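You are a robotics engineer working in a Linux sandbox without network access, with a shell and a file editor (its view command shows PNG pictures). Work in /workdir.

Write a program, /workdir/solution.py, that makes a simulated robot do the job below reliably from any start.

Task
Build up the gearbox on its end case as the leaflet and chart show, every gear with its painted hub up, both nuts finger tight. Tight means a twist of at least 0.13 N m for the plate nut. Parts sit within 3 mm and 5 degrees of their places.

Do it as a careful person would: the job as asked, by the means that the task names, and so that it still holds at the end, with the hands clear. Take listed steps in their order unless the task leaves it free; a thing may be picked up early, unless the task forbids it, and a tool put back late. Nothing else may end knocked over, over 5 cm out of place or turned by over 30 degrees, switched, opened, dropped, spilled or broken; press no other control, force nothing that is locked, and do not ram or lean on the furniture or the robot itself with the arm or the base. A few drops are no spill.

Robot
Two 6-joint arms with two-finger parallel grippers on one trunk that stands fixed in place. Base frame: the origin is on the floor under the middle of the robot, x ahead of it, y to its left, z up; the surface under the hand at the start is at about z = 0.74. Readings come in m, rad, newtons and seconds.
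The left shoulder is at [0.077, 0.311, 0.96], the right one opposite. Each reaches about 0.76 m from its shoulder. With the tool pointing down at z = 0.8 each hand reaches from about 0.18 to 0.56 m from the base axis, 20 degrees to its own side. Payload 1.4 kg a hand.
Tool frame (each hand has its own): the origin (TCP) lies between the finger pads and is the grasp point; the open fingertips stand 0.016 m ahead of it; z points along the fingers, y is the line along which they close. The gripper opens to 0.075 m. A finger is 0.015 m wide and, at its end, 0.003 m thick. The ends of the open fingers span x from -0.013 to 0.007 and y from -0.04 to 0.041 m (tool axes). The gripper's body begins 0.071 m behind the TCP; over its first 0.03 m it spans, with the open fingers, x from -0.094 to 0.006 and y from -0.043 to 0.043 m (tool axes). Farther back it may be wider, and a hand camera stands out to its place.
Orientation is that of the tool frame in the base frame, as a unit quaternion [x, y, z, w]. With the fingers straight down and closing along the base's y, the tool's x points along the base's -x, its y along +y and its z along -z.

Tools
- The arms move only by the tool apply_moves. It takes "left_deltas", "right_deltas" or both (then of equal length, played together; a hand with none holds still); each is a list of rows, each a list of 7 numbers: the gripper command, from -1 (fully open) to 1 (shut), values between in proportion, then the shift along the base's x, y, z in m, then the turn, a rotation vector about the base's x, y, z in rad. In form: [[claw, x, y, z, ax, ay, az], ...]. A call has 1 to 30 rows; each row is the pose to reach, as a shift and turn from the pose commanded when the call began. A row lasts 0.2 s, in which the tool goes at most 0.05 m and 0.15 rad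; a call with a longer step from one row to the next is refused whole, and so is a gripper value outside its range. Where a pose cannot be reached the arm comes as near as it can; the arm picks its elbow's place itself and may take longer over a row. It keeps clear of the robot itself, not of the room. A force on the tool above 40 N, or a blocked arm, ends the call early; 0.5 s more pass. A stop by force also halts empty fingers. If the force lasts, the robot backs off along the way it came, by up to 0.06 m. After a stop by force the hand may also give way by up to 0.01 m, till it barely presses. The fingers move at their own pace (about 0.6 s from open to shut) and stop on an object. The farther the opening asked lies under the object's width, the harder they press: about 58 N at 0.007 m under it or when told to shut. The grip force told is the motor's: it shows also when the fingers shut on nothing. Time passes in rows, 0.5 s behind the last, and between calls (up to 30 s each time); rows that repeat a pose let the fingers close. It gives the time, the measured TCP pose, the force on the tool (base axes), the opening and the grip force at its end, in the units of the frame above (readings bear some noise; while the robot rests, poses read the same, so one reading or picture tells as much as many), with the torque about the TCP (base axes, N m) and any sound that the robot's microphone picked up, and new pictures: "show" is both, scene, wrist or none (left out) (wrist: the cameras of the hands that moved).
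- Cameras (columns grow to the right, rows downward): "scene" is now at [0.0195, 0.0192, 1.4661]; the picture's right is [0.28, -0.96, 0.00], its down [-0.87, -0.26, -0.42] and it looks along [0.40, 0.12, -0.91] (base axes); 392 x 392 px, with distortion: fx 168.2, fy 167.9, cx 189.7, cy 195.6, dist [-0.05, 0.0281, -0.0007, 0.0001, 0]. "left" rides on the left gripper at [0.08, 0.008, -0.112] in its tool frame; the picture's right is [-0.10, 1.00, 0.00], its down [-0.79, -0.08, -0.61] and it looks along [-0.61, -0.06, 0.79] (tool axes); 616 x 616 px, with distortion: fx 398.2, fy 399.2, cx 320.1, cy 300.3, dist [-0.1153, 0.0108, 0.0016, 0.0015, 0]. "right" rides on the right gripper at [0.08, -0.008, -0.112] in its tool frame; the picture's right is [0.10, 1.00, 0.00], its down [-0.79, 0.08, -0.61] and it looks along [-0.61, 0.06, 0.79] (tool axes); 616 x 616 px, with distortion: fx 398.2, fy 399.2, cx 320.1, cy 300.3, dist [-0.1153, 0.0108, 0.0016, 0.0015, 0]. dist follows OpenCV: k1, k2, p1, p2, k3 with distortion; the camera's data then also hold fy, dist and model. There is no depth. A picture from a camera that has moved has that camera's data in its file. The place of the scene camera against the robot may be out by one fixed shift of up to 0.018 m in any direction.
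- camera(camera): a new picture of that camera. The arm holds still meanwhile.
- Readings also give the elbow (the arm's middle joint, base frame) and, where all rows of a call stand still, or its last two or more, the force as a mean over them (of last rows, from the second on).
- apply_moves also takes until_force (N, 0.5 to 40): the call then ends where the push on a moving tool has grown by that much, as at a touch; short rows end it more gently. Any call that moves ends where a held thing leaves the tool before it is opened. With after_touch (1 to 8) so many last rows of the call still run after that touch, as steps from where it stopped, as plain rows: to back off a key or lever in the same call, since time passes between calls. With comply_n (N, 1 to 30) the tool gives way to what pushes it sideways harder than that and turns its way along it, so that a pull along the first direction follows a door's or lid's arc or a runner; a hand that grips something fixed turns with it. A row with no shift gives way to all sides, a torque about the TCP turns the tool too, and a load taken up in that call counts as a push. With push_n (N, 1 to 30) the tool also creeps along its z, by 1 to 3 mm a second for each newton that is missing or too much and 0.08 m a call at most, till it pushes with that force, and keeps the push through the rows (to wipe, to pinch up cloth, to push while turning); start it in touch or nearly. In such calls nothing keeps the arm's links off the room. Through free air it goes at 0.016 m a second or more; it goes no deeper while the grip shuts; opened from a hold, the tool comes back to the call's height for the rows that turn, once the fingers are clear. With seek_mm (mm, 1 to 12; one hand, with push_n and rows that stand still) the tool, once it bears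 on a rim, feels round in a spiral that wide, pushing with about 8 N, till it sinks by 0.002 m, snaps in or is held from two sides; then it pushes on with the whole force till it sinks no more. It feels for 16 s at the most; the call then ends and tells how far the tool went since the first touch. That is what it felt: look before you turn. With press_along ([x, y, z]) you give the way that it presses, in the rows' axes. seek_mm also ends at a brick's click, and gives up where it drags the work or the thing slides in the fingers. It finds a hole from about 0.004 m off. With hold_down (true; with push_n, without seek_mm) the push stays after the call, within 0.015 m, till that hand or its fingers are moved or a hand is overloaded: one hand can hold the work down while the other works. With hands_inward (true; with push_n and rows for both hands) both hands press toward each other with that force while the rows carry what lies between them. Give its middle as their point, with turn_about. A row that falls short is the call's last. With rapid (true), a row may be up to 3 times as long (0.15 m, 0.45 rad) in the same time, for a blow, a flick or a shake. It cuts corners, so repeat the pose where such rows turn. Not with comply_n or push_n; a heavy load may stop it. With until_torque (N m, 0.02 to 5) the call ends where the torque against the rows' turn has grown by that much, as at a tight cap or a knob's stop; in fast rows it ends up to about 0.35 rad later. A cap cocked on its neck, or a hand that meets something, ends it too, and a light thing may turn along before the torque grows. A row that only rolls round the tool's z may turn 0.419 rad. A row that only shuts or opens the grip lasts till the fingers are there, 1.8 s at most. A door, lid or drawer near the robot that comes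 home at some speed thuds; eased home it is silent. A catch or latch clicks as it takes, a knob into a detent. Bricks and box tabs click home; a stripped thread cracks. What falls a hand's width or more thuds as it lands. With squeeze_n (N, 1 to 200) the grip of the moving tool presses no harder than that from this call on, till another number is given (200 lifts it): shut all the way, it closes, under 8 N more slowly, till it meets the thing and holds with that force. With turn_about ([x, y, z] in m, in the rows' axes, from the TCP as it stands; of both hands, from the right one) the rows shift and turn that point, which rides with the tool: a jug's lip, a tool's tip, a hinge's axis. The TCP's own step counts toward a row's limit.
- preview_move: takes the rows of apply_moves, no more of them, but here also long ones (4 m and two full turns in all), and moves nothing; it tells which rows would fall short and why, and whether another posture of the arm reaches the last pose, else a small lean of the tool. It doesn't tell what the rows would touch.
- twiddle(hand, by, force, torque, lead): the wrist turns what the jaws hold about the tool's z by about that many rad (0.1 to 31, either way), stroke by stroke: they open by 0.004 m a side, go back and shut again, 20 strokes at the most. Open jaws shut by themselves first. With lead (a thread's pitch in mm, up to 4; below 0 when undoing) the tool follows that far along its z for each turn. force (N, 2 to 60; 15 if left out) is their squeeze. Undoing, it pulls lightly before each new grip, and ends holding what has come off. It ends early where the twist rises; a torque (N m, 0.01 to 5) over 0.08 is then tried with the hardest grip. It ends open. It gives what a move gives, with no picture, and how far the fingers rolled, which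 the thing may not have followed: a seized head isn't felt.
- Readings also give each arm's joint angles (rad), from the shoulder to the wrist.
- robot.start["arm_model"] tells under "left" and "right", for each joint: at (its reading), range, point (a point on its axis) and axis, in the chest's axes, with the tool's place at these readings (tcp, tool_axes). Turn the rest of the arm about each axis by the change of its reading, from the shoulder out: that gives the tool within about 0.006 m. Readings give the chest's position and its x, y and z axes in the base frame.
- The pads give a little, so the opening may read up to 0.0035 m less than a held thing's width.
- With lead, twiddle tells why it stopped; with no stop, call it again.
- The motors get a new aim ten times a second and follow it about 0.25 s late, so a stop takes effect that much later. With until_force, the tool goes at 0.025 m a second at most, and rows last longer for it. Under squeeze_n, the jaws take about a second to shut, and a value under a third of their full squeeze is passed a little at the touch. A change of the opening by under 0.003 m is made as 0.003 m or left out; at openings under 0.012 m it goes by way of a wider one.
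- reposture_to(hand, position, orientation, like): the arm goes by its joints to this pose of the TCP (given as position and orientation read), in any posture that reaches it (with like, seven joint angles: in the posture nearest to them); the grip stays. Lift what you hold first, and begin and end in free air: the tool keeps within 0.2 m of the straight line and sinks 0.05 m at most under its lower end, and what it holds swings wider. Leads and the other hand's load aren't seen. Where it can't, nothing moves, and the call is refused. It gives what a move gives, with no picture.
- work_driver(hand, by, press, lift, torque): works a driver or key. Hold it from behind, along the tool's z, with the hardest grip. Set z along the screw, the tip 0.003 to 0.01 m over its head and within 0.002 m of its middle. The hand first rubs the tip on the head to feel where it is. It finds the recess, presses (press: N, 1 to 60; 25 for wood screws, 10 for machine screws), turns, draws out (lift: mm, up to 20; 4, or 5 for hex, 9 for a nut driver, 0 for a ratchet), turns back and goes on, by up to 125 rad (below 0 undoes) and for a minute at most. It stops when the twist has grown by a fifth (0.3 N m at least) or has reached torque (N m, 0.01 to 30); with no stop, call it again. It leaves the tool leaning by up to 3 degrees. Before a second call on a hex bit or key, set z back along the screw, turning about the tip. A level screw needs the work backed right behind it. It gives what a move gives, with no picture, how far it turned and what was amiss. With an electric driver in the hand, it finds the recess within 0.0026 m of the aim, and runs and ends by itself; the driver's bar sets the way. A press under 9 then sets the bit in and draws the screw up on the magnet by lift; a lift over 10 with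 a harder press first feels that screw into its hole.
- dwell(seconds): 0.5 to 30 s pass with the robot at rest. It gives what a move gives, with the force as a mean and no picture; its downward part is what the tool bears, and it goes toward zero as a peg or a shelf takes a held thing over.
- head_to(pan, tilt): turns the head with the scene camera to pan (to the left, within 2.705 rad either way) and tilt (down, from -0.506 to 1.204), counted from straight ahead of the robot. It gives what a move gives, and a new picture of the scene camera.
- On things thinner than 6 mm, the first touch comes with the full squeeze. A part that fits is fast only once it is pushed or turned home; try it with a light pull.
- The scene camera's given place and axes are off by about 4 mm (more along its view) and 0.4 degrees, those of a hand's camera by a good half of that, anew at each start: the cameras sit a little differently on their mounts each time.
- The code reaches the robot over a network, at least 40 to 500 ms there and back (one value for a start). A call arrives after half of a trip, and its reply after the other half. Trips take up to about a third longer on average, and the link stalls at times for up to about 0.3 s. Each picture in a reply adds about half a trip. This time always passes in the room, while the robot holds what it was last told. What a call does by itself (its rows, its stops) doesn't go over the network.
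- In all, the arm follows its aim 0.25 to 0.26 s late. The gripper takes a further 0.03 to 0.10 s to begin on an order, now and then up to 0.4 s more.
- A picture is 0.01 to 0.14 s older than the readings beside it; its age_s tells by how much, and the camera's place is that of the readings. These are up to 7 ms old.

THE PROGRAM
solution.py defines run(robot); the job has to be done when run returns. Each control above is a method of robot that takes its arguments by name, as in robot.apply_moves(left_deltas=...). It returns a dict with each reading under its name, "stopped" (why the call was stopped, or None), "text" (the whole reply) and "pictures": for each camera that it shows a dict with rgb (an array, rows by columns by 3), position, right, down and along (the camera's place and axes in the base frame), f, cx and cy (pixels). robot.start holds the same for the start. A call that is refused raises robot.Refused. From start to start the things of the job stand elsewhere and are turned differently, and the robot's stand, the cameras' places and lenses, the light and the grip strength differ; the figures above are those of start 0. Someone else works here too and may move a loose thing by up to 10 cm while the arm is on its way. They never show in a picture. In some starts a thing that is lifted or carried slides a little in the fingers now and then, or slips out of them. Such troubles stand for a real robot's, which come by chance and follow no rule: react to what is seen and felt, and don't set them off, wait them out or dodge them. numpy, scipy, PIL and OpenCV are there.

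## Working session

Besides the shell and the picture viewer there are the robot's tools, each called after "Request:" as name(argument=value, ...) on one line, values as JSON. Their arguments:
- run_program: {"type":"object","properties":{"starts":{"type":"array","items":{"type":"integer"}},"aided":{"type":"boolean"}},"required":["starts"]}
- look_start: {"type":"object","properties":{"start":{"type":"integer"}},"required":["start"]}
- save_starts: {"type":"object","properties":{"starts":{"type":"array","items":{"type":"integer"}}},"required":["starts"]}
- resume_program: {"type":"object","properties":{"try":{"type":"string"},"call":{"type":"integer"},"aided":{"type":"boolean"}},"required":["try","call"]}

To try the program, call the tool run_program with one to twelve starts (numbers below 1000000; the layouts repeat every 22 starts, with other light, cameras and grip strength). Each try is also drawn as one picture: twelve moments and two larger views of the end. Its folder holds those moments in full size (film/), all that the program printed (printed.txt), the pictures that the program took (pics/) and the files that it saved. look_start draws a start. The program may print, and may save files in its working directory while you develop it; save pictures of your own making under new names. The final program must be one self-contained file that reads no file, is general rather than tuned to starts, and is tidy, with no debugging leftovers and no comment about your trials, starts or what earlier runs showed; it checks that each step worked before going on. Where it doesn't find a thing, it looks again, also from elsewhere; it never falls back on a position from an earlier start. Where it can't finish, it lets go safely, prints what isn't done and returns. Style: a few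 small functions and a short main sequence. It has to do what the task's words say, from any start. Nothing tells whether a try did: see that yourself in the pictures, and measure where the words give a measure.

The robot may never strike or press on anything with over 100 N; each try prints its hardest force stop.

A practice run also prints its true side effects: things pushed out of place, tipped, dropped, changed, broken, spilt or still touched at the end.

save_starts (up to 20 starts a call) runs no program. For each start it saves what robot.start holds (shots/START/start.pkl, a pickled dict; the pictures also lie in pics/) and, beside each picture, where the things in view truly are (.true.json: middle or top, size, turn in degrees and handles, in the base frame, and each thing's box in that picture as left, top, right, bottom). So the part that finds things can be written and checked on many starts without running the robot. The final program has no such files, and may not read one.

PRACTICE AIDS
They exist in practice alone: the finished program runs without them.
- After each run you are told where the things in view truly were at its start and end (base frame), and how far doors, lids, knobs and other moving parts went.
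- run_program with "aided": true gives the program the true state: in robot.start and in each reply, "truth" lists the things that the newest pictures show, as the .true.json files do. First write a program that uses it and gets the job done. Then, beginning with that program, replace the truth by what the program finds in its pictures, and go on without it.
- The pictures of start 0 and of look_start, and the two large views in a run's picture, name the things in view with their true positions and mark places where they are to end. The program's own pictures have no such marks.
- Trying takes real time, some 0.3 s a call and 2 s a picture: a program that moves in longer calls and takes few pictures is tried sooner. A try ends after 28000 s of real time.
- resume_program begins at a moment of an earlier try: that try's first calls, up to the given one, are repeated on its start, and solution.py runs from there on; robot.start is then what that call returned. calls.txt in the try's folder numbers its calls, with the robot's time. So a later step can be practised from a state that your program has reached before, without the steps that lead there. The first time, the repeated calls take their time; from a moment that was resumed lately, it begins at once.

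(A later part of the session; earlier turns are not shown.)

```bash
cd /workdir && for s in 44 47 23 45 46 48; do echo == $s; awk '/> plate/{f=1} /> nut/{f=0} f' runs/042_start$s/log.txt | cut -c1-150; done
```

```text
== 44
#   > plate left True cost 1.3 [20. -9.] [583.3 145.9]
280 766.7 apply_moves {'left_deltas': 13, 'show': 'wrist'} None []
#    loc 65 [ 0.3 -0.1  0.4 -0.4 -1.2  0.9]
#    see 0.77 plate [ 0.4  0.   0.1  0.  -0.  11.6]
281 769.2 apply_moves {'left_deltas': 3, 'show': 'none'} None []
282 771.5 apply_moves {'left_deltas': 9, 'show': 'none'} None []
#    poise [ 2.2  1.2 12.5] [ 1.3 -1.2  6.  -4.  -4.3 -2.6]
283 773.9 apply_moves {'left_deltas': 9, 'show': 'none'} None []
#    poise [ 1.   0.7 12.3] [ 1.7  0.1  3.4 -0.9 -4.8 -3.3]
284 775.7 apply_moves {'left_deltas': 6, 'show': 'none'} None []
#    landed [ 0.2 -1.6  1.2 -4.9 -2.4 -0.3]
285 777.1 apply_moves {'left_deltas': 3, 'show': 'none', 'squeeze_n': 200} None []
#    down [-1.4 -1.1 -0.1 -1.8  7.5 -0.1] width 14.0 [-5.8, 3.1, 0.5]
286 780.7 apply_moves {'left_deltas': 15, 'show': 'none'} None []
287 783.1 apply_moves {'left_deltas': 9, 'show': 'wrist'} None []
#    held 0.71 [ 0.3 -0.4  0.1 -3.8  2.1 -0.3]
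#    case 0.64 [ 0.1 -0.1  1.   1.   0.5 -0.7]
288 785.8 apply_moves {'left_deltas': 9, 'show': 'none'} None []
#    poise [-0.6  0.8  7.7] [ 2.5 -0.2  1.9 -3.  -4.3 -1.7]
289 787.5 apply_moves {'left_deltas': 6, 'show': 'none'} None []
#    at [-0.4  0.1 -6.9  0.1 23.6  6.5]
290 793.9 apply_moves {'left_deltas': 29, 'show': 'none'} None []
#    on [  0.8  -0.4 -10.6  -2.8   4.8   3. ] [2.8, -1.8, -1.5]
291 795.1 apply_moves {'left_deltas': 3, 'show': 'none'} None []
292 796.1 apply_moves {'left_deltas': 2, 'show': 'none'} None []
293 797.5 apply_moves {'left_deltas': 3, 'show': 'wrist'} None []
#    seat 0.58 [ -1.    0.4   6.8 -20.    0.   -0. ]
294 799.1 apply_moves {'left_deltas': 4, 'show': 'none'} None []
295 800.4 apply_moves {'left_deltas': 3, 'show': 'none'} None []
296 802.2 apply_moves {'left_deltas': 6, 'show': 'none'} None []
297 804.4 apply_moves {'left_deltas': 8, 'show': 'none'} None []
#    press [ 0.7 -0.3  3.7  1.6 -3.2  0. ] [-1.2, -1.4, 4.9]
298 805.4 apply_moves {'left_deltas': 2, 'show': 'none'} None []
#    press [ 0.6 -1.1  3.3  1.2 -2.1 -1.9] [-1.4, -0.5, 6.4]
299 806.4 apply_moves {'left_deltas': 2, 'show': 'none'} None []
#    press [ 0.6 -1.3  3.3  0.4 -2.  -5.5] [0.0, -0.3, 10.2]
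300 807.3 apply_moves {'left_deltas': 2, 'show': 'none'} None []
#    press [ 0.6 -0.8  3.3  0.2 -2.  -2.6] [-1.5, -0.7, 7.1]
301 808.9 apply_moves {'left_deltas': 5, 'show': 'none'} None []
302 811.7 apply_moves {'left_deltas': 11, 'show': 'none'} None []
303 813.9 apply_moves {'left_deltas': 8, 'show': 'none'} None []
#    press [-0.  -1.7  6.1 -7.6 -0.6 -2. ] [-0.7, 0.1, 7.4]
304 815.0 apply_moves {'left_deltas': 3, 'show': 'none'} None []
#    press [ 0.3 -1.2  3.6 -8.4 -3.7  0. ] [-0.8, 0.0, 7.9]
305 816.0 apply_moves {'left_deltas': 2, 'show': 'none'} None []
#    press [ 0.2 -1.4  3.6 -8.7 -3.3 -2.1] [0.2, 0.2, 9.1]
306 817.0 apply_moves {'left_deltas': 2, 'show': 'none'} None []
#    press [ 0.5 -0.8  3.6 -9.1 -3.3  0.6] [-0.7, -0.2, 7.9]
307 818.6 apply_moves {'left_deltas': 5, 'show': 'none'} None []
308 820.4 apply_moves {'left_deltas': 6, 'show': 'wrist'} None []
#    case 0.41 [-0.2  0.5  0.5  1.  -0.1 -1. ]
#    seat 0.68 [-0.1 -0.1  5.6 -0.   0.   0. ]
309 822.5 apply_moves {'left_deltas': 6, 'show': 'none'} None []
310 824.7 apply_moves {'left_deltas': 8, 'show': 'none'} None []
#    press [-0.7 -0.9  3.2  4.3 -0.4 -2.7] [-0.8, 0.3, 5.5]
311 825.7 apply_moves {'left_deltas': 2, 'show': 'none'} None []
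#    press [-0.8 -1.3  2.5 -0.3  2.  -2.7] [-0.5, -1.2, 7.9]
312 826.7 apply_moves {'left_deltas': 2, 'show': 'none'} None []
#    press [-0.7 -1.4  2.5 -0.7  1.3 -2.8] [-1.3, -0.4, 12.1]
313 827.6 apply_moves {'left_deltas': 2, 'show': 'none'} None []
#    press [-0.8 -1.1  2.5  0.9  1.9 -2. ] [-1.0, -1.1, 10.1]
314 829.2 apply_moves {'left_deltas': 5, 'show': 'none'} None []
315 832.0 apply_moves {'left_deltas': 11, 'show': 'none'} None []
316 834.2 apply_moves {'left_deltas': 8, 'show': 'none'} None []
#    press [ 1.  -0.5  5.6 -6.5  0.3 -0.7] [0.0, 1.0, 6.4]
317 835.3 apply_moves {'left_deltas': 3, 'show': 'none'} None []
#    press [ 0.4 -0.7  4.4 -4.9  2.6  0. ] [-1.0, 1.0, 7.1]
318 836.5 apply_moves {'left_deltas': 3, 'show': 'none'} None []
#    press [ 0.1 -1.   2.7 -4.1  3.8 -0.2] [0.9, 0.0, 11.6]
319 837.5 apply_moves {'left_deltas': 2, 'show': 'none'} None []
#    press [-0.2 -1.5  3.7 -6.6 -0.  -0.9] [1.4, -0.4, 6.2]
320 839.0 apply_moves {'left_deltas': 5, 'show': 'none'} None []
321 841.0 apply_moves {'left_deltas': 6, 'show': 'wrist'} None []
#    case 0.46 [-0.6  0.4  0.3  0.5 -0.2 -0.2]
#    seat 0.70 [ -0.2   0.    4.6 -10.    0.    0. ]
322 843.1 apply_moves {'left_deltas': 6, 'show': 'none'} None []
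323 845.5 apply_moves {'left_deltas': 9, 'show': 'none'} None []
#    press [-0.1 -0.   3.1  2.7 -0.2 -3.3] [-0.2, -0.5, 3.5]
324 846.5 apply_moves {'left_deltas': 2, 'show': 'none'} None []
#    press [-0.2 -0.3  2.7  2.   0.8 -1.6] [-2.2, 1.0, 8.0]
325 847.5 apply_moves {'left_deltas': 2, 'show': 'none'} None []
#    press [-0.7 -1.1  1.6 -1.7  3.9 -3. ] [-0.4, 0.0, 16.6]
326 848.5 apply_moves {'left_deltas': 2, 'show': 'none'} None []
#    press [-0.2 -1.   2.7 -1.2  1.1 -2.3] [-1.1, -0.4, 10.9]
327 850.0 apply_moves {'left_deltas': 5, 'show': 'none'} None []
328 852.8 apply_moves {'left_deltas': 11, 'show': 'none'} None []
329 855.2 apply_moves {'left_deltas': 9, 'show': 'none'} None []
#    press [-0.1 -0.3  4.1 -5.2  2.9 -1.3] [0.2, 0.3, 5.7]
330 856.4 apply_moves {'left_deltas': 3, 'show': 'none'} None []
#    press [-0.3 -1.5  3.4 -5.2  0.6 -2.9] [1.6, 0.7, 11.2]
331 857.3 apply_moves {'left_deltas': 2, 'show': 'none'} None []
#    press [ 0.1 -0.2  2.  -2.1  3.4 -1.2] [-1.5, 0.0, 17.7]
332 858.3 apply_moves {'left_deltas': 2, 'show': 'none'} None []
#    press [ 0.1 -0.6  3.3 -6.1 -0.3  0.8] [1.9, -0.7, 8.3]
333 859.9 apply_moves {'left_deltas': 5, 'show': 'none'} None []
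334 861.7 apply_moves {'left_deltas': 6, 'show': 'wrist'} None []
#    case 0.47 [-0.1  0.4  0.3  0.1 -0.3 -0.2]
#    seat 0.73 [ -0.3   0.3   3.9 -20.    0.    0. ]
# STUCK the plate does not go down to its seat
335 863.4 apply_moves {'left_deltas': 3, 'show': 'none'} None []
336 866.6 apply_moves {'left_deltas': 13, 'show': 'none'} None []
== 47
#   > plate right False cost 0.6 [ 41.5 144. ] [625.5 -70.8]
396 1049.5 apply_moves {'left_deltas': 16, 'show': 'none'} None []
397 1050.7 apply_moves {'right_deltas': 2, 'show': 'none'} None []
398 1051.6 reposture_to {'hand': 'right', 'position': [0.24869487744222946, -0.343331510004341, 1.0005185566300243], 'like': [-0.19910987913606995, -0
399 1056.1 apply_moves {'right_deltas': 19, 'show': 'wrist'} None []
#    loc 66 [ 0.2 -1.3 -0.6 -0.7  3.  -4.2]
#    see 0.93 plate [-0.1 -0.   0.4  0.  -0.   6.7]
400 1058.9 apply_moves {'right_deltas': 5, 'show': 'none'} None []
401 1061.4 apply_moves {'right_deltas': 9, 'show': 'none'} None []
#    poise [ 0.  -1.1 12.6] [ 3.8 -0.6  1.7 -3.7 -3.4  0.3]
402 1063.2 apply_moves {'right_deltas': 6, 'show': 'none'} None []
#    landed [-0.5  0.3 -0.8 -1.7  2.7 -1.2]
403 1064.7 apply_moves {'right_deltas': 3, 'show': 'none', 'squeeze_n': 200} None []
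#    down [-0.3  0.3 -0.3 -2.3  4.6 -1.2] width 55.2 [-5.9, -2.6, 1.0]
#    stand plate [ 375.  -132.   758.8] [ 41.2 180. ]
404 1071.7 apply_moves {'right_deltas': 22, 'show': 'none'} None []
405 1074.2 apply_moves {'right_deltas': 9, 'show': 'none'} None []
406 1076.1 apply_moves {'right_deltas': 6, 'show': 'none'} None []
407 1077.5 apply_moves {'right_deltas': 3, 'show': 'none'} None []
408 1078.9 apply_moves {'right_deltas': 3, 'show': 'none'} None []
#   > plate left True cost 1.3 [ 25.  359.9] [ 377.6 -124.6]
409 1083.6 apply_moves {'right_deltas': 20, 'show': 'none'} None []
410 1084.6 apply_moves {'left_deltas': 2, 'show': 'none'} None []
411 1085.5 reposture_to {'hand': 'left', 'position': [0.27233227574429836, 0.5262206641630608, 1.0053629253419678], 'like': [-0.7548222586646516, 0.18
412 1091.8 apply_moves {'left_deltas': 28, 'show': 'wrist'} None []
#    loc 67 [-0.6  0.7 -0.8  3.2  2.7 -1.5]
#    see 0.86 plate [ 0.4  1.2 -0.3  0.  -0.   4.3]
413 1094.3 apply_moves {'left_deltas': 4, 'show': 'none'} None []
414 1096.7 apply_moves {'left_deltas': 9, 'show': 'none'} None []
#    poise [-0.5  0.5 10.9] [ 1.6  2.6  2.4 -1.  -0.8  0.5]
415 1098.6 apply_moves {'left_deltas': 6, 'show': 'none'} None []
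#    landed [-1.1 -1.3  1.  -0.5  2.3  2.1]
416 1100.1 apply_moves {'left_deltas': 3, 'show': 'none', 'squeeze_n': 200} None []
#    down [-1.4 -0.8  0.9  2.3  4.1  2.2] width 13.8 [-2.7, 4.9, 1.4]
417 1104.0 apply_moves {'left_deltas': 16, 'show': 'none'} None []
418 1106.4 apply_moves {'left_deltas': 9, 'show': 'wrist'} None []
#    held 0.75 [ 1.3 -0.2 -0.3 -0.4 -6.4 -2.6]
#    case 0.46 [-1.   0.9 -0.2  1.1  0.4 -0.7]
419 1109.2 apply_moves {'left_deltas': 9, 'show': 'none'} None []
#    poise [ 1.3 -0.2  9.6] [ 2.2  2.5  2.7  0.5 -1.3 -0.6]
420 1111.7 apply_moves {'left_deltas': 9, 'show': 'none'} None []
#    poise [0.1 0.5 8.7] [ 2.8  3.   1.9  1.1 -0.6  0.5]
421 1113.5 apply_moves {'left_deltas': 6, 'show': 'none'} None []
#    at [ -0.6  -1.9 -10.1   1.8  19.   -0.4]
#    on [ -0.6  -1.9 -10.1   1.8  19.   -0.4] [-4.3, 2.3, -4.0]
422 1114.8 apply_moves {'left_deltas': 3, 'show': 'none'} None []
423 1115.8 apply_moves {'left_deltas': 2, 'show': 'none'} None []
424 1117.2 apply_moves {'left_deltas': 3, 'show': 'wrist'} None []
#    seat 0.53 [ 0.9  0.   3.8 30.   0.   0. ]
425 1119.1 apply_moves {'left_deltas': 5, 'show': 'none'} None []
426 1120.5 apply_moves {'left_deltas': 3, 'show': 'none'} None []
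427 1122.5 apply_moves {'left_deltas': 6, 'show': 'none'} None []
428 1124.7 apply_moves {'left_deltas': 8, 'show': 'none'} None []
#    press [-0.9  0.8  5.4  2.5 -3.5  0.6] [-0.5, 0.4, 5.4]
429 1126.0 apply_moves {'left_deltas': 3, 'show': 'none'} None []
#    press [-1.5 -0.2  4.1  3.6 -3.7 -2.7] [-0.3, 0.6, 6.9]
430 1127.2 apply_moves {'left_deltas': 3, 'show': 'none'} None []
#    press [-0.9  1.3  3.4  2.1 -2.5  0.5] [-2.5, -0.1, 7.4]
431 1128.2 apply_moves {'left_deltas': 2, 'show': 'none'} None []
#    press [-1.6 -0.7  3.3  1.6 -1.3 -2.2] [-3.2, 1.7, 5.5]
432 1129.9 apply_moves {'left_deltas': 5, 'show': 'none'} None []
433 1132.8 apply_moves {'left_deltas': 11, 'show': 'none'} None []
434 1135.2 apply_moves {'left_deltas': 9, 'show': 'none'} None []
#    press [-0.5 -0.4  3.   0.3  2.1 -1.8] [1.5, -1.1, 6.4]
435 1136.5 apply_moves {'left_deltas': 2, 'show': 'none'} None []
#    press [-0.6 -0.2  3.3 -0.7  1.2 -1.8] [2.3, -1.8, 5.8]
436 1137.5 apply_moves {'left_deltas': 2, 'show': 'none'} None []
#    press [-0.2 -0.2  2.  -0.9  1.3 -1.7] [-0.1, -0.6, 10.4]
437 1138.6 apply_moves {'left_deltas': 2, 'show': 'none'} None []
#    press [-0.4  0.2  2.8 -1.3  1.5 -1.5] [2.0, -1.6, 7.3]
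438 1140.2 apply_moves {'left_deltas': 5, 'show': 'none'} None []
439 1142.1 apply_moves {'left_deltas': 6, 'show': 'wrist'} None []
#    case 0.35 [ 0.3  0.5  0.6  1.1 -0.9  0.5]
#    seat 0.62 [-0.9 -0.3  3.2 30.   0.  -0. ]
440 1144.3 apply_moves {'left_deltas': 6, 'show': 'none'} None []
441 1146.5 apply_moves {'left_deltas': 8, 'show': 'none'} None []
#    press [-0.1  2.   5.1 -2.7  1.2  0.8] [0.4, 0.6, 5.4]
442 1147.8 apply_moves {'left_deltas': 3, 'show': 'none'} None []
#    press [-0.3  2.5  1.8  0.8  1.2  5.6] [-0.2, 0.0, 9.6]
443 1148.8 apply_moves {'left_deltas': 2, 'show': 'none'} None []
#    press [-0.3  2.8  0.5  2.7  2.2  5.5] [-0.1, 0.7, 13.4]
444 1149.9 apply_moves {'left_deltas': 2, 'show': 'none'} None []
#    press [ 0.2  2.6  2.   1.4 -1.2  6.3] [-2.4, 1.6, 9.9]
445 1151.7 apply_moves {'left_deltas': 6, 'show': 'none'} None []
446 1154.6 apply_moves {'left_deltas': 11, 'show': 'none'} None []
447 1157.0 apply_moves {'left_deltas': 9, 'show': 'none'} None []
#    press [-1.3  0.4  3.1  3.   1.  -1.2] [0.5, -1.4, 7.1]
448 1158.1 apply_moves {'left_deltas': 2, 'show': 'none'} None []
#    press [-1.4  0.2  1.7  3.5  2.6 -1.8] [0.8, -0.5, 7.8]
449 1159.2 apply_moves {'left_deltas': 2, 'show': 'none'} None []
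#    press [-2.2 -0.7 -0.5  4.1  7.  -4.3] [-0.6, -1.0, 12.6]
450 1160.4 apply_moves {'left_deltas': 3, 'show': 'none'} None []
#    press [-1.5  0.   3.1 -1.3 -4.4 -0.7] [1.2, -0.9, 5.8]
451 1162.0 apply_moves {'left_deltas': 5, 'show': 'none'} None []
452 1163.9 apply_moves {'left_deltas': 6, 'show': 'wrist'} None []
#    case 0.33 [-0.4  0.4  0.8  0.5 -0.5  0. ]
#    seat 0.56 [ 0.1  0.5  3.  20.   0.  -0. ]
453 1166.0 apply_moves {'left_deltas': 6, 'show': 'none'} None []
454 1168.3 apply_moves {'left_deltas': 8, 'show': 'none'} None []
#    press [-0.1  0.5  3.3  0.1  2.   2.6] [0.2, 0.8, 3.5]
455 1169.3 apply_moves {'left_deltas': 2, 'show': 'none'} None []
#    press [ 0.4  0.4  1.6 -0.8  0.8  3.2] [1.5, 0.3, 10.8]
456 1170.4 apply_moves {'left_deltas': 2, 'show': 'none'} None []
#    press [-0.6  1.3  0.5  0.9  2.6  2.7] [2.7, 0.2, 12.3]
457 1171.4 apply_moves {'left_deltas': 2, 'show': 'none'} None []
#    press [-0.1  1.5  1.   1.7 -1.6  2.8] [-1.3, 1.4, 10.4]
458 1173.3 apply_moves {'left_deltas': 6, 'show': 'none'} None []
459 1176.2 apply_moves {'left_deltas': 11, 'show': 'none'} None []
460 1178.7 apply_moves {'left_deltas': 9, 'show': 'none'} None []
#    press [-0.9  0.4  2.4  5.   3.2  1.7] [3.1, -1.0, 4.5]
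461 1179.8 apply_moves {'left_deltas': 2, 'show': 'none'} None []
#    press [-1.3 -0.3  2.7  1.5  0.1 -1.2] [1.6, -2.1, 7.6]
462 1181.0 apply_moves {'left_deltas': 3, 'show': 'none'} None []
#    press [-2.8 -0.3 -1.7  5.   9.5 -2.9] [-0.4, -0.4, 15.8]
463 1182.2 apply_moves {'left_deltas': 3, 'show': 'none'} None []
#    press [-1.2 -0.1  3.   1.6 -0.4 -1.8] [-2.3, -0.4, 4.3]
464 1183.9 apply_moves {'left_deltas': 5, 'show': 'none'} None []
465 1185.8 apply_moves {'left_deltas': 6, 'show': 'wrist'} None []
#    case 0.33 [-0.2  0.9  0.7 -0.8 -0.5 -0.2]
#    seat 0.67 [ 0.1 -0.2  2.6 30.   0.   0. ]
# STUCK the plate does not go down to its seat
466 1187.4 apply_moves {'left_deltas': 3, 'show': 'none'} None []
467 1191.5 apply_moves {'left_deltas': 17, 'show': 'none'} None []
== 23
#   > plate right False cost 0.7 [25. 99.] [529.9 -66. ]
308 824.6 apply_moves {'left_deltas': 17, 'show': 'none'} None []
309 825.6 apply_moves {'right_deltas': 2, 'show': 'none'} None []
310 826.4 reposture_to {'hand': 'right', 'position': [0.26351152055349336, -0.3394486079046472, 1.0041840825654693], 'like': [-0.15124897161122955, -0
311 831.2 apply_moves {'right_deltas': 21, 'show': 'wrist'} None []
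#    loc 51 [-0.4 -0.4 -0.6 -1.   1.8 -0.2]
#    see 0.76 plate [ 1.2 -0.7  0.1  0.  -0.  11. ]
312 833.9 apply_moves {'right_deltas': 5, 'show': 'none'} None []
313 835.7 apply_moves {'right_deltas': 6, 'show': 'none'} None []
#    landed [-0.6 -1.9 -3.6 -1.9  3.6 -6.1]
314 837.1 apply_moves {'right_deltas': 4, 'show': 'none'} None []
315 839.1 apply_moves {'right_deltas': 7, 'show': 'none'} None []
#    landed [-1.1 -3.3 -3.1 -4.3  8.1 -6.1]
316 840.4 apply_moves {'right_deltas': 4, 'show': 'none'} None []
< truncated lines 242-336 >
...: 'none'} None []
#    press [-1.2 -0.7  0.2  2.  13.   0.8] [-2.0, 1.2, 12.5]
374 954.0 apply_moves {'left_deltas': 3, 'show': 'none'} None []
#    press [ 0.   0.9  2.6 -3.2 -5.1  3.9] [3.1, -1.7, 5.9]
375 955.5 apply_moves {'left_deltas': 5, 'show': 'none'} None []
376 958.3 apply_moves {'left_deltas': 11, 'show': 'none'} None []
377 960.7 apply_moves {'left_deltas': 9, 'show': 'none'} None []
#    press [ 0.7 -1.2  3.9 -5.4 -8.7 -1.6] [0.1, 0.4, 2.2]
378 961.9 apply_moves {'left_deltas': 3, 'show': 'none'} None []
#    press [-0.4 -2.   1.8 -5.9 -4.2 -2.7] [0.3, -0.7, 7.1]
379 962.8 apply_moves {'left_deltas': 2, 'show': 'none'} None []
#    press [-1.3 -1.4 -0.1  1.6  6.6 -3.2] [-2.0, 0.8, 11.7]
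380 964.0 apply_moves {'left_deltas': 3, 'show': 'none'} None []
#    press [ 0.  -1.8  2.6 -6.7 -8.8 -0.5] [3.0, -3.1, 6.5]
381 965.6 apply_moves {'left_deltas': 5, 'show': 'none'} None []
382 967.4 apply_moves {'left_deltas': 6, 'show': 'wrist'} None []
#    case 0.34 [-0.8  0.7  0.4  0.7  1.  -0.3]
#    seat 0.74 [ -0.2  -0.1   3.  -20.   -0.   -0. ]
# STUCK the plate does not go down to its seat
383 969.1 apply_moves {'left_deltas': 3, 'show': 'none'} None []
384 973.3 apply_moves {'left_deltas': 18, 'show': 'none'} None []
== 45
#   > plate right False cost 0.7 [30. 99.] [529.6 -66.5]
311 850.0 apply_moves {'left_deltas': 18, 'show': 'none'} None []
312 851.1 apply_moves {'right_deltas': 2, 'show': 'none'} None []
313 851.9 reposture_to {'hand': 'right', 'position': [0.2623510274930253, -0.34055947439168494, 1.003811339164209], 'like': [-0.15185367984490497, -0.
314 856.9 apply_moves {'right_deltas': 21, 'show': 'wrist'} None []
#    loc 20 [-0.4 -0.8 -0.1 -0.7  1.4 -0.5]
#    see 0.73 plate [ 1.3 -0.5 -0.3  0.   0.  10.2]
315 859.3 apply_moves {'right_deltas': 3, 'show': 'none'} None []
316 861.4 apply_moves {'right_deltas': 7, 'show': 'none'} None []
#    landed [-0.8 -4.3 -3.5 -5.5  8.4 -8.1]
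317 862.8 apply_moves {'right_deltas': 4, 'show': 'none'} None []
318 865.1 apply_moves {'right_deltas': 8, 'show': 'none'} None []
#    landed [ 1.9 -2.5 -2.4 -3.9 -1.  -6.9]
319 866.6 apply_moves {'right_deltas': 4, 'show': 'none'} None []
320 868.8 apply_moves {'right_deltas': 8, 'show': 'none'} None []
#    landed [ 1.  -2.8 -3.6 -3.  -3.3 -6.9]
321 870.3 apply_moves {'right_deltas': 4, 'show': 'none'} None []
322 872.4 apply_moves {'right_deltas': 7, 'show': 'none'} None []
#    landed [ 0.6 -2.3 -2.4 -3.9  5.3 -6.2]
323 873.8 apply_moves {'right_deltas': 3, 'show': 'none', 'squeeze_n': 200} None []
#    down [ 0.5 -1.9 -2.3 -1.7  6.2 -6. ] width 13.9 [0.4, -0.9, 3.4]
#    stand plate [ 450.1 -106.5  757.8] [30. 90.]
324 880.4 apply_moves {'right_deltas': 17, 'show': 'none'} None []
325 882.8 apply_moves {'right_deltas': 9, 'show': 'none'} None []
326 884.7 apply_moves {'right_deltas': 6, 'show': 'none'} None []
327 886.1 apply_moves {'right_deltas': 3, 'show': 'none'} None []
328 887.4 apply_moves {'right_deltas': 3, 'show': 'none'} None []
#   > plate left True cost 1.5 [ 30.  269.8] [ 449.7 -100.8]
329 892.2 apply_moves {'right_deltas': 20, 'show': 'none'} None []
330 893.2 apply_moves {'left_deltas': 2, 'show': 'none'} None []
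331 894.1 reposture_to {'hand': 'left', 'position': [0.26028315815896735, 0.5251010425656185, 1.0015162142318197], 'like': [-0.7595527236274074, 0.172
332 900.3 apply_moves {'left_deltas': 27, 'show': 'wrist'} None []
#    loc 8 [-1.1 -1.   0.5 -1.2  0.4 -3. ]
#    see 0.89 plate [ 1.8  0.5 -0.4 -0.  -0.   1.1]
333 902.7 apply_moves {'left_deltas': 4, 'show': 'none'} None []
334 905.2 apply_moves {'left_deltas': 9, 'show': 'none'} None []
#    poise [ 1.4  1.  11.9] [ 2.6  4.4 -0.9  1.1 -3.8  1.4]
335 907.1 apply_moves {'left_deltas': 6, 'show': 'none'} None []
#    landed [0.3 0.9 0.7 1.  7.9 4.9]
336 908.5 apply_moves {'left_deltas': 3, 'show': 'none', 'squeeze_n': 200} None []
#    down [-1.6 -0.2  0.6  0.3 11.4  1. ] width 13.8 [-1.5, 3.9, 1.6]
337 914.3 apply_moves {'left_deltas': 25, 'show': 'none'} None []
338 916.8 apply_moves {'left_deltas': 9, 'show': 'wrist'} None []
#    held 0.77 [-1.3 -0.2  0.8 -2.4 -4.3 -3.6]
#    case 0.71 [-0.4  0.8 -0.2  0.5  1.1  1.7]
339 919.6 apply_moves {'left_deltas': 9, 'show': 'none'} None []
#    poise [-0.5 -0.9  7.7] [ 2.7  3.1  0.3  0.2 -2.9  2. ]
340 921.4 apply_moves {'left_deltas': 6, 'show': 'none'} None []
#    at [-0.7 -1.1 -7.3  6.  16.7  1.2]
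341 927.9 apply_moves {'left_deltas': 29, 'show': 'none'} None []
#    on [ -0.9  -0.8 -14.8   2.2   7.7  -0.5] [3.6, -1.3, -1.3]
342 929.0 apply_moves {'left_deltas': 2, 'show': 'none'} None []
343 930.1 apply_moves {'left_deltas': 2, 'show': 'none'} None []
344 931.5 apply_moves {'left_deltas': 3, 'show': 'wrist'} None []
#    seat 0.64 [ 0.3  0.7  0.2  0.   0.  -0. ]
345 933.5 apply_moves {'left_deltas': 5, 'show': 'none'} None []
346 934.9 apply_moves {'left_deltas': 3, 'show': 'none'} None []
347 936.8 apply_moves {'left_deltas': 6, 'show': 'none'} None []
348 939.0 apply_moves {'left_deltas': 8, 'show': 'none'} None []
#    press [-0.3 -0.8  1.1 -3.7  1.5  1.5] [-1.2, 0.3, 7.7]
349 940.1 apply_moves {'left_deltas': 2, 'show': 'none'} None []
#    press [ 0.6  0.7  1.3 -4.1 -0.5  3.5] [-1.2, -0.2, 3.8]
350 941.2 apply_moves {'left_deltas': 2, 'show': 'none'} None []
#    press [ 0.1 -0.4  0.1 -5.1  2.2  0.6] [-0.9, -1.1, 7.7]
351 942.2 apply_moves {'left_deltas': 2, 'show': 'none'} None []
#    press [ 0.1 -0.1  1.2 -3.9 -0.   1.5] [3.3, -0.8, 2.5]
352 943.9 apply_moves {'left_deltas': 5, 'show': 'none'} None []
353 946.8 apply_moves {'left_deltas': 11, 'show': 'none'} None []
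354 949.3 apply_moves {'left_deltas': 9, 'show': 'none'} None []
#    press [ 0.7  0.3  1.4 -2.3 -5.5 -1.6] [0.2, -0.3, 2.5]
355 950.3 apply_moves {'left_deltas': 2, 'show': 'none'} None []
#    press [ 1.3 -0.1  0.9 -3.3 -4.  -0.9] [-3.3, 3.3, 1.1]
356 951.4 apply_moves {'left_deltas': 2, 'show': 'none'} None []
#    press [ 0.9  0.3 -0.2 -1.9 -1.3  3.5] [-1.2, 1.1, 5.1]
357 952.5 apply_moves {'left_deltas': 2, 'show': 'none'} None []
#    press [ 1.5  0.2  1.2 -2.7 -4.9  3.6] [1.6, 0.1, 1.9]
358 954.1 apply_moves {'left_deltas': 5, 'show': 'none'} None []
359 956.0 apply_moves {'left_deltas': 6, 'show': 'wrist'} None []
#    case 0.54 [0.3 1.8 0.2 1.7 2.7 1.7]
#    seat 0.70 [-0.4 -0.1 -0.2  0.   0.  -0. ]
== 46
#   > plate left True cost 2.3 [ 30. -81.] [ 452.7 -143.2]
283 746.7 apply_moves {'right_deltas': 17, 'show': 'none'} None []
284 747.7 apply_moves {'left_deltas': 2, 'show': 'none'} None []
285 748.4 reposture_to {'hand': 'left', 'position': [0.25476719286156546, 0.5337556477131891, 1.006213770249154], 'like': [-0.7788698131478966, 0.1837
286 754.7 apply_moves {'left_deltas': 28, 'show': 'wrist'} None []
#    loc 81 [-0.1  0.2 -0.7  1.   1.6  0.4]
#    see 0.83 plate [-0.  -0.1 -0.3 -0.  -0.  18.4]
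287 757.3 apply_moves {'left_deltas': 6, 'show': 'none'} None []
288 759.6 apply_moves {'left_deltas': 9, 'show': 'none'} None []
#    poise [-0.2 -1.8 13.8] [ 3.   1.7  1.8 -0.6 -4.8  3.8]
289 761.4 apply_moves {'left_deltas': 6, 'show': 'none'} None []
#    landed [-0.2 -2.6  4.  -5.8 -3.  -0.8]
290 762.8 apply_moves {'left_deltas': 4, 'show': 'none'} None []
291 765.1 apply_moves {'left_deltas': 9, 'show': 'none'} None []
#    poise [ 2.2  0.1 14.4] [ 4.1  2.4  2.7  0.4 -4.6  3.8]
292 767.6 apply_moves {'left_deltas': 9, 'show': 'none'} None []
#    poise [-0.8 -1.5 13.4] [ 3.4  4.   0.9  2.5 -5.2  2.4]
293 769.4 apply_moves {'left_deltas': 6, 'show': 'none'} None []
#    landed [-3.4  0.  -3.3  3.6 12.4 -0.4]
294 770.7 apply_moves {'left_deltas': 4, 'show': 'none'} None []
295 773.3 apply_moves {'left_deltas': 9, 'show': 'none'} None []
#    poise [ 0.1  0.4 11.1] [ 3.8  0.4  4.5 -1.1 -4.3  3.7]
296 775.0 apply_moves {'left_deltas': 6, 'show': 'none'} None []
#    landed [-1.6 -0.4  2.4  2.3  7.4 -0.2]
297 776.4 apply_moves {'left_deltas': 3, 'show': 'none', 'squeeze_n': 200} None []
#    down [-1.  -0.6  2.5  1.9  4.5  0.6] width 13.8 [-0.8, 1.3, 2.3]
#   room 18.700607490745977
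298 783.1 apply_moves {'left_deltas': 26, 'show': 'none'} None []
299 785.4 apply_moves {'left_deltas': 9, 'show': 'wrist'} None []
#    held 0.72 [ 0.  -0.1 -0.3 -3.9 -3.8 -2.5]
#    case 0.55 [-0.9  1.7 -0.7  1.2  0.6 -0.1]
300 788.1 apply_moves {'left_deltas': 9, 'show': 'none'} None []
#    poise [-0.5 -0.6  9.1] [ 3.  -1.4  6.5 -4.8 -4.2  3. ]
301 789.9 apply_moves {'left_deltas': 6, 'show': 'none'} None []
#    at [-0.7 -1.2 -0.6  0.3 11.8 -4. ]
302 796.3 apply_moves {'left_deltas': 29, 'show': 'none'} None []
#    on [ -1.1  -0.8 -14.1   3.3   8.4  -1.8] [4.2, -3.2, -1.4]
303 797.2 apply_moves {'left_deltas': 2, 'show': 'none'} None []
304 798.2 apply_moves {'left_deltas': 2, 'show': 'none'} None []
305 799.4 apply_moves {'left_deltas': 3, 'show': 'wrist'} None []
#    seat 0.65 [-0.4  0.4 -0.1  0.   0.  -0. ]
306 801.1 apply_moves {'left_deltas': 5, 'show': 'none'} None []
307 802.5 apply_moves {'left_deltas': 3, 'show': 'none'} None []
308 804.3 apply_moves {'left_deltas': 6, 'show': 'none'} None []
309 806.5 apply_moves {'left_deltas': 8, 'show': 'none'} None []
#    press [-0.2 -1.6  1.2 -2.5  1.8  2. ] [0.1, 0.1, 1.7]
310 807.4 apply_moves {'left_deltas': 2, 'show': 'none'} None []
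#    press [-1.  -2.6  0.7 -2.3  2.6 -1.8] [2.7, -2.2, 2.3]
311 808.4 apply_moves {'left_deltas': 2, 'show': 'none'} None []
#    press [-0.7 -2.8  0.9 -5.7 -3.9 -2. ] [2.8, -1.3, 4.0]
312 809.3 apply_moves {'left_deltas': 2, 'show': 'none'} None []
#    press [-0.8 -3.   0.1 -4.1  1.7 -2.4] [-3.1, 0.7, 1.8]
313 810.9 apply_moves {'left_deltas': 5, 'show': 'none'} None []
314 813.5 apply_moves {'left_deltas': 10, 'show': 'none'} None []
315 815.6 apply_moves {'left_deltas': 8, 'show': 'none'} None []
#    press [-1.4  0.4  1.1 -3.1  3.4 -5.6] [0.0, -1.8, 4.9]
316 816.6 apply_moves {'left_deltas': 2, 'show': 'none'} None []
#    press [-2.7 -1.  -0.6 -0.3  6.4 -9.5] [-5.0, 3.5, 0.7]
317 817.6 apply_moves {'left_deltas': 2, 'show': 'none'} None []
#    press [-1.6 -0.1 -0.1  0.   6.5 -4.9] [-4.2, 3.1, 4.2]
318 818.5 apply_moves {'left_deltas': 2, 'show': 'none'} None []
#    press [-1.4  0.2 -0.2 -0.6  7.5 -4.4] [-5.6, 4.0, 1.7]
319 820.1 apply_moves {'left_deltas': 5, 'show': 'none'} None []
320 822.0 apply_moves {'left_deltas': 6, 'show': 'wrist'} None []
#    case 0.51 [-0.1  1.1  0.4  0.9 -1.   0.3]
#    seat 0.65 [-0.3  0.6 -0.4  0.   0.  -0. ]
== 48
#   > plate right False cost 0.3 [25. 90.] [467.7  21.1]
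312 911.0 apply_moves {'left_deltas': 13, 'show': 'none'} None []
313 912.2 apply_moves {'right_deltas': 2, 'show': 'none'} None []
314 913.2 reposture_to {'hand': 'right', 'position': [0.27967301976006814, -0.34038867102460457, 1.00713597746808], 'like': [-0.13604417279325762, -0.
315 918.0 apply_moves {'right_deltas': 20, 'show': 'wrist'} None []
#    loc 70 [-1.3  1.3 -0.6 -0.1  0.4  3.6]
#    see 0.77 plate [  0.9  -0.9   0.    0.   -0.  -15.6]
316 921.1 apply_moves {'right_deltas': 5, 'show': 'none'} None []
317 923.7 apply_moves {'right_deltas': 9, 'show': 'none'} None []
#    poise [-1.1 -0.1 11.6] [ 0.3  0.7  2.2 -0.8 -6.3  2.2]
318 925.8 apply_moves {'right_deltas': 6, 'show': 'none'} None []
#    landed [-1.7  0.3 -0.8  2.   6.   0.2]
319 927.4 apply_moves {'right_deltas': 3, 'show': 'none', 'squeeze_n': 200} None []
#    down [-0.7 -1.  -0.7  2.   6.  -2.9] width 13.9 [-2.1, -2.4, 0.8]
#    stand plate [372.   -3.2 759.6] [25.1 45. ]
320 933.6 apply_moves {'right_deltas': 21, 'show': 'none'} None []
321 936.2 apply_moves {'right_deltas': 9, 'show': 'none'} None []
322 938.3 apply_moves {'right_deltas': 6, 'show': 'none'} None []
323 939.9 apply_moves {'right_deltas': 3, 'show': 'none'} None []
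324 941.2 apply_moves {'right_deltas': 3, 'show': 'none'} None []
#   > plate left True cost 1.4 [20. 45.] [374.5   1.2]
325 945.9 apply_moves {'right_deltas': 19, 'show': 'none'} None []
326 947.6 apply_moves {'left_deltas': 2, 'show': 'none'} None []
327 948.6 reposture_to {'hand': 'left', 'position': [0.2620315770586572, 0.5242767093806999, 0.9940603167232586], 'like': [-0.7582178051540966, 0.1771
328 954.1 apply_moves {'left_deltas': 23, 'show': 'wrist'} None []
#    loc 64 [-0.6  0.4  0.1  3.3  1.6 -2.3]
#    see 0.82 plate [ 1.5  0.2 -0.2 -0.  -0.   2.2]
329 957.1 apply_moves {'left_deltas': 5, 'show': 'none'} None []
330 959.4 apply_moves {'left_deltas': 7, 'show': 'none'} None []
#    landed [-1.1 -1.4 -1.3 -9.5  3.5 -1.3]
331 961.3 apply_moves {'left_deltas': 3, 'show': 'none', 'squeeze_n': 200} None []
#    down [-1.7 -0.7 -3.8 -6.3  6.5  3.1] width 14.3 [-0.7, -0.6, 0.8]
332 965.4 apply_moves {'left_deltas': 16, 'show': 'none'} None []
333 968.0 apply_moves {'left_deltas': 9, 'show': 'wrist'} None []
#    held 0.67 [ 0.6 -0.3  0.6 -2.9 -1.3 -0.4]
#    case 0.60 [-0.6 -0.2  0.4  0.2  0.5  0.4]
334 971.0 apply_moves {'left_deltas': 9, 'show': 'none'} None []
#    poise [-0.1  0.5  8.5] [ 1.1  1.2 -1.3 -1.3 -5.8 -0.2]
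335 973.0 apply_moves {'left_deltas': 6, 'show': 'none'} None []
#    at [-0.5 -1.  -7.2  0.8 20.3  4.8]
336 979.7 apply_moves {'left_deltas': 29, 'show': 'none'} None []
#    on [  0.5  -0.7 -11.2   0.9   3.8   2.1] [3.2, 0.3, -1.7]
337 981.1 apply_moves {'left_deltas': 3, 'show': 'none'} None []
338 982.3 apply_moves {'left_deltas': 2, 'show': 'none'} None []
339 984.0 apply_moves {'left_deltas': 3, 'show': 'wrist'} None []
#    seat 0.48 [-1.2  0.4  1.1  0.  -0.  -0. ]
340 985.8 apply_moves {'left_deltas': 4, 'show': 'none'} None []
341 987.4 apply_moves {'left_deltas': 3, 'show': 'none'} None []
342 989.4 apply_moves {'left_deltas': 6, 'show': 'none'} None []
343 992.0 apply_moves {'left_deltas': 9, 'show': 'none'} None []
#    press [ 1.2  0.2  5.4  0.6 -5.3  1.7] [-0.3, -0.1, 8.4]
344 993.4 apply_moves {'left_deltas': 3, 'show': 'none'} None []
#    press [ 1.  -0.7  4.7  1.9 -3.4 -0.2] [0.7, 0.3, 8.1]
345 994.9 apply_moves {'left_deltas': 3, 'show': 'none'} None []
#    press [ 1.3 -0.5  4.5  2.  -4.6 -0.3] [1.0, -1.5, 11.9]
346 996.3 apply_moves {'left_deltas': 3, 'show': 'none'} None []
#    press [ 1.3 -0.4  5.2  2.1 -6.4 -0.9] [-1.0, -0.3, 10.9]
347 997.9 apply_moves {'left_deltas': 4, 'show': 'none'} None []
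348 1000.9 apply_moves {'left_deltas': 11, 'show': 'none'} None []
349 1003.5 apply_moves {'left_deltas': 9, 'show': 'none'} None []
#    press [-1.1 -2.3  5.6 -6.1 -0.8 -3. ] [-0.3, 0.2, 5.9]
350 1005.0 apply_moves {'left_deltas': 3, 'show': 'none'} None []
#    press [-1.3 -1.5  5.  -5.9  1.3 -1.3] [-0.6, -0.9, 6.6]
351 1006.4 apply_moves {'left_deltas': 3, 'show': 'none'} None []
#    press [-1.  -1.5  4.3 -5.2  1.2 -3.2] [-0.2, -0.7, 8.9]
352 1007.8 apply_moves {'left_deltas': 3, 'show': 'none'} None []
#    press [-1.  -1.6  4.3 -5.6  1.3 -1.9] [-2.0, 0.3, 7.5]
353 1009.5 apply_moves {'left_deltas': 4, 'show': 'none'} None []
354 1011.5 apply_moves {'left_deltas': 6, 'show': 'wrist'} None []
#    case 0.52 [-1.5 -0.   0.7  1.7  1.6 -1. ]
#    seat 0.48 [-0.1 -0.2  1.   0.  -0.  -0. ]
```

```bash
cd /workdir && cat dev/rs.sh dev/mk.sh dev/e6.py dev/hook.py dev/sub.py; ls runs/042_start44 | head -80
```

```text
#!/bin/bash
# rs.sh state.pkl upto [experiment]
cd /workdir; echo "STATE='/workdir/$1'; UPTO=$2" > /tmp/st.py; dev/mk.sh /tmp/st.py ${3:-dev/e6.py}
#!/bin/bash
# mk.sh experiment.py
cd /workdir; cat src/*.py dev/hook.py "$@" > solution.py; python -c "import ast;ast.parse(open('solution.py').read())"
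def run(robot):
    robot=_R[0]=Spy(robot)
    if 'STATE' in globals():
        arms,bench=undump(STATE); bench.__dict__.setdefault('duds',[])
    else:
        arms=[Arm(robot,h) for h in LOOKS]
        bench=survey(arms); keep_map(bench)
    try:
        for kind,post in ORDER[len(bench.built):globals().get('UPTO',20)]:
            keep('state',arms,bench)
            fit(arms,bench,kind,post)
    except Stuck as e: note('STUCK',e)
    except Exception: note(traceback.format_exc())
    keep('state',arms,bench)
    withdraw(arms,bench)
    print('built',len(bench.built),'t',_R[0].t)


# ======== development harness
import pickle, os, time, sys, io, traceback
np.set_printoptions(precision=1, suppress=True, linewidth=200)
class _P(pickle.Pickler):
    def persistent_id(s, o):
        if o is _R[0]: return ('robot',)
        if isinstance(o, type) and globals().get(o.__name__) is o and o.__module__ == __name__: return ('cls', o.__name__)
        if isinstance(o, Kind): return ('kind', o.name)
        if o is _G[0]: return ('grains', _G[1])
class _U(pickle.Unpickler):
    def persistent_load(s, p):
        if p[0] == 'robot': return _R[0]
        if p[0] == 'grains':
            if _G[1] != p[1]:
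                _G[1] = p[1]; _G[0] = [Grain(v, 1.2e-3) for v in undump(p[1])]
            return _G[0]
        if p[0] == 'cls': return globals()[p[1]]
        return next(k for k in [*globals().values(),*FALLEN.values()] if isinstance(k, Kind) and k.name == p[1])
_R = [object()]; _G = [object(), None]
def keep_map(bench):
    f = os.path.abspath('map.pkl'); dump([g.view for g in bench.grains], f); _G[:] = bench.grains, f
def dump(o, f):
    with open(f, 'wb') as h: _P(h).dump(o)
def undump(f): return _U(open(f, 'rb')).load()
class Spy:
    def __init__(s, robot): s.r = robot; s.start = robot.start; s.Refused = robot.Refused; s.n = 0; s.log = open('log.txt', 'a'); s.truth = None; s.t = robot.start['t']
    def __getattr__(s, name):
        def call(**k):
            o = getattr(s.r, name)(**k); s.n += 1; s.t = o.get('t', s.t)
            extra = [l for l in o['text'].split('\n') if not l.startswith(('left_', 'right_', 'chest', 'head', 't:')) and 'joints allow' not in l and 'stops so far' not in l]
            print(s.n, o.get('t'), name, {a: (len(b) if isinstance(b, list) and 'deltas' in a else b) for a, b in k.items()}, o.get('stopped'), extra, file=s.log, flush=True)
            if (o.get('stopped') or extra) and 'torque grew' not in str(o.get('stopped')): print('  !', s.n, (o.get('stopped') or str(extra))[:90])
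            if o.get('truth'): s.truth = o['truth']
            return o
        return call
def note(*a):
    if not str(a[0]).startswith('  ') or VERBOSE: print(*a)
    if hasattr(_R[0], 'log'): print('#', *a, file=_R[0].log, flush=True)
VERBOSE = False; DROOP = False
def keep(tag, *o): dump(o, f'k{_R[0].n:03d}_{tag}.pkl')
def sub(f,a,b):
    f='/workdir/src/'+[x for x in __import__('os').listdir('/workdir/src') if x.startswith(f)][0] if len(f)==1 else f
    s=open(f).read(); assert s.count(a)==1,(f,a,s.count(a)); open(f,'w').write(s.replace(a,b))
def cut(f,a,b,new):
    f='/workdir/src/'+[x for x in __import__('os').listdir('/workdir/src') if x.startswith(f)][0]
    s=open(f).read(); i=s.index(a); j=s.index(b,i); open(f,'w').write(s[:i]+new+s[j:])
calls.txt
film
film.png
k018_state.pkl
k019_see.pkl
k026_over.pkl
k031_after.pkl
k032_state.pkl
k033_see.pkl
k039_over.pkl
k046_after.pkl
k047_state.pkl
k048_see.pkl
k054_over.pkl
k059_after.pkl
k060_state.pkl
k061_see.pkl
k067_over.pkl
k073_after.pkl
k074_state.pkl
k075_see.pkl
k081_over.pkl
k086_after.pkl
k087_state.pkl
k088_see.pkl
k094_over.pkl
k099_after.pkl
k100_state.pkl
k101_see.pkl
k106_over.pkl
k111_after.pkl
k112_state.pkl
k113_see.pkl
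k119_over.pkl
k124_after.pkl
k125_state.pkl
k126_see.pkl
k132_over.pkl
k138_after.pkl
k139_state.pkl
k140_see.pkl
k148_over.pkl
k154_after.pkl
k155_state.pkl
k156_see.pkl
k162_over.pkl
k167_after.pkl
k168_state.pkl
k172_see.pkl
k178_over.pkl
k183_after.pkl
k184_state.pkl
k185_see.pkl
k197_see.pkl
k203_over.pkl
k209_after.pkl
k210_state.pkl
k211_see.pkl
k217_over.pkl
k222_after.pkl
k223_state.pkl
k224_see.pkl
k230_over.pkl
k235_after.pkl
k236_state.pkl
k237_see.pkl
k244_over.pkl
k249_after.pkl
k250_state.pkl
k254_see.pkl
k267_see.pkl
k273_over.pkl
k278_after.pkl
k279_state.pkl
k280_see.pkl
k287_over.pkl
k293_after.pkl
k308_after.pkl
k321_after.pkl
k334_after.pkl
```

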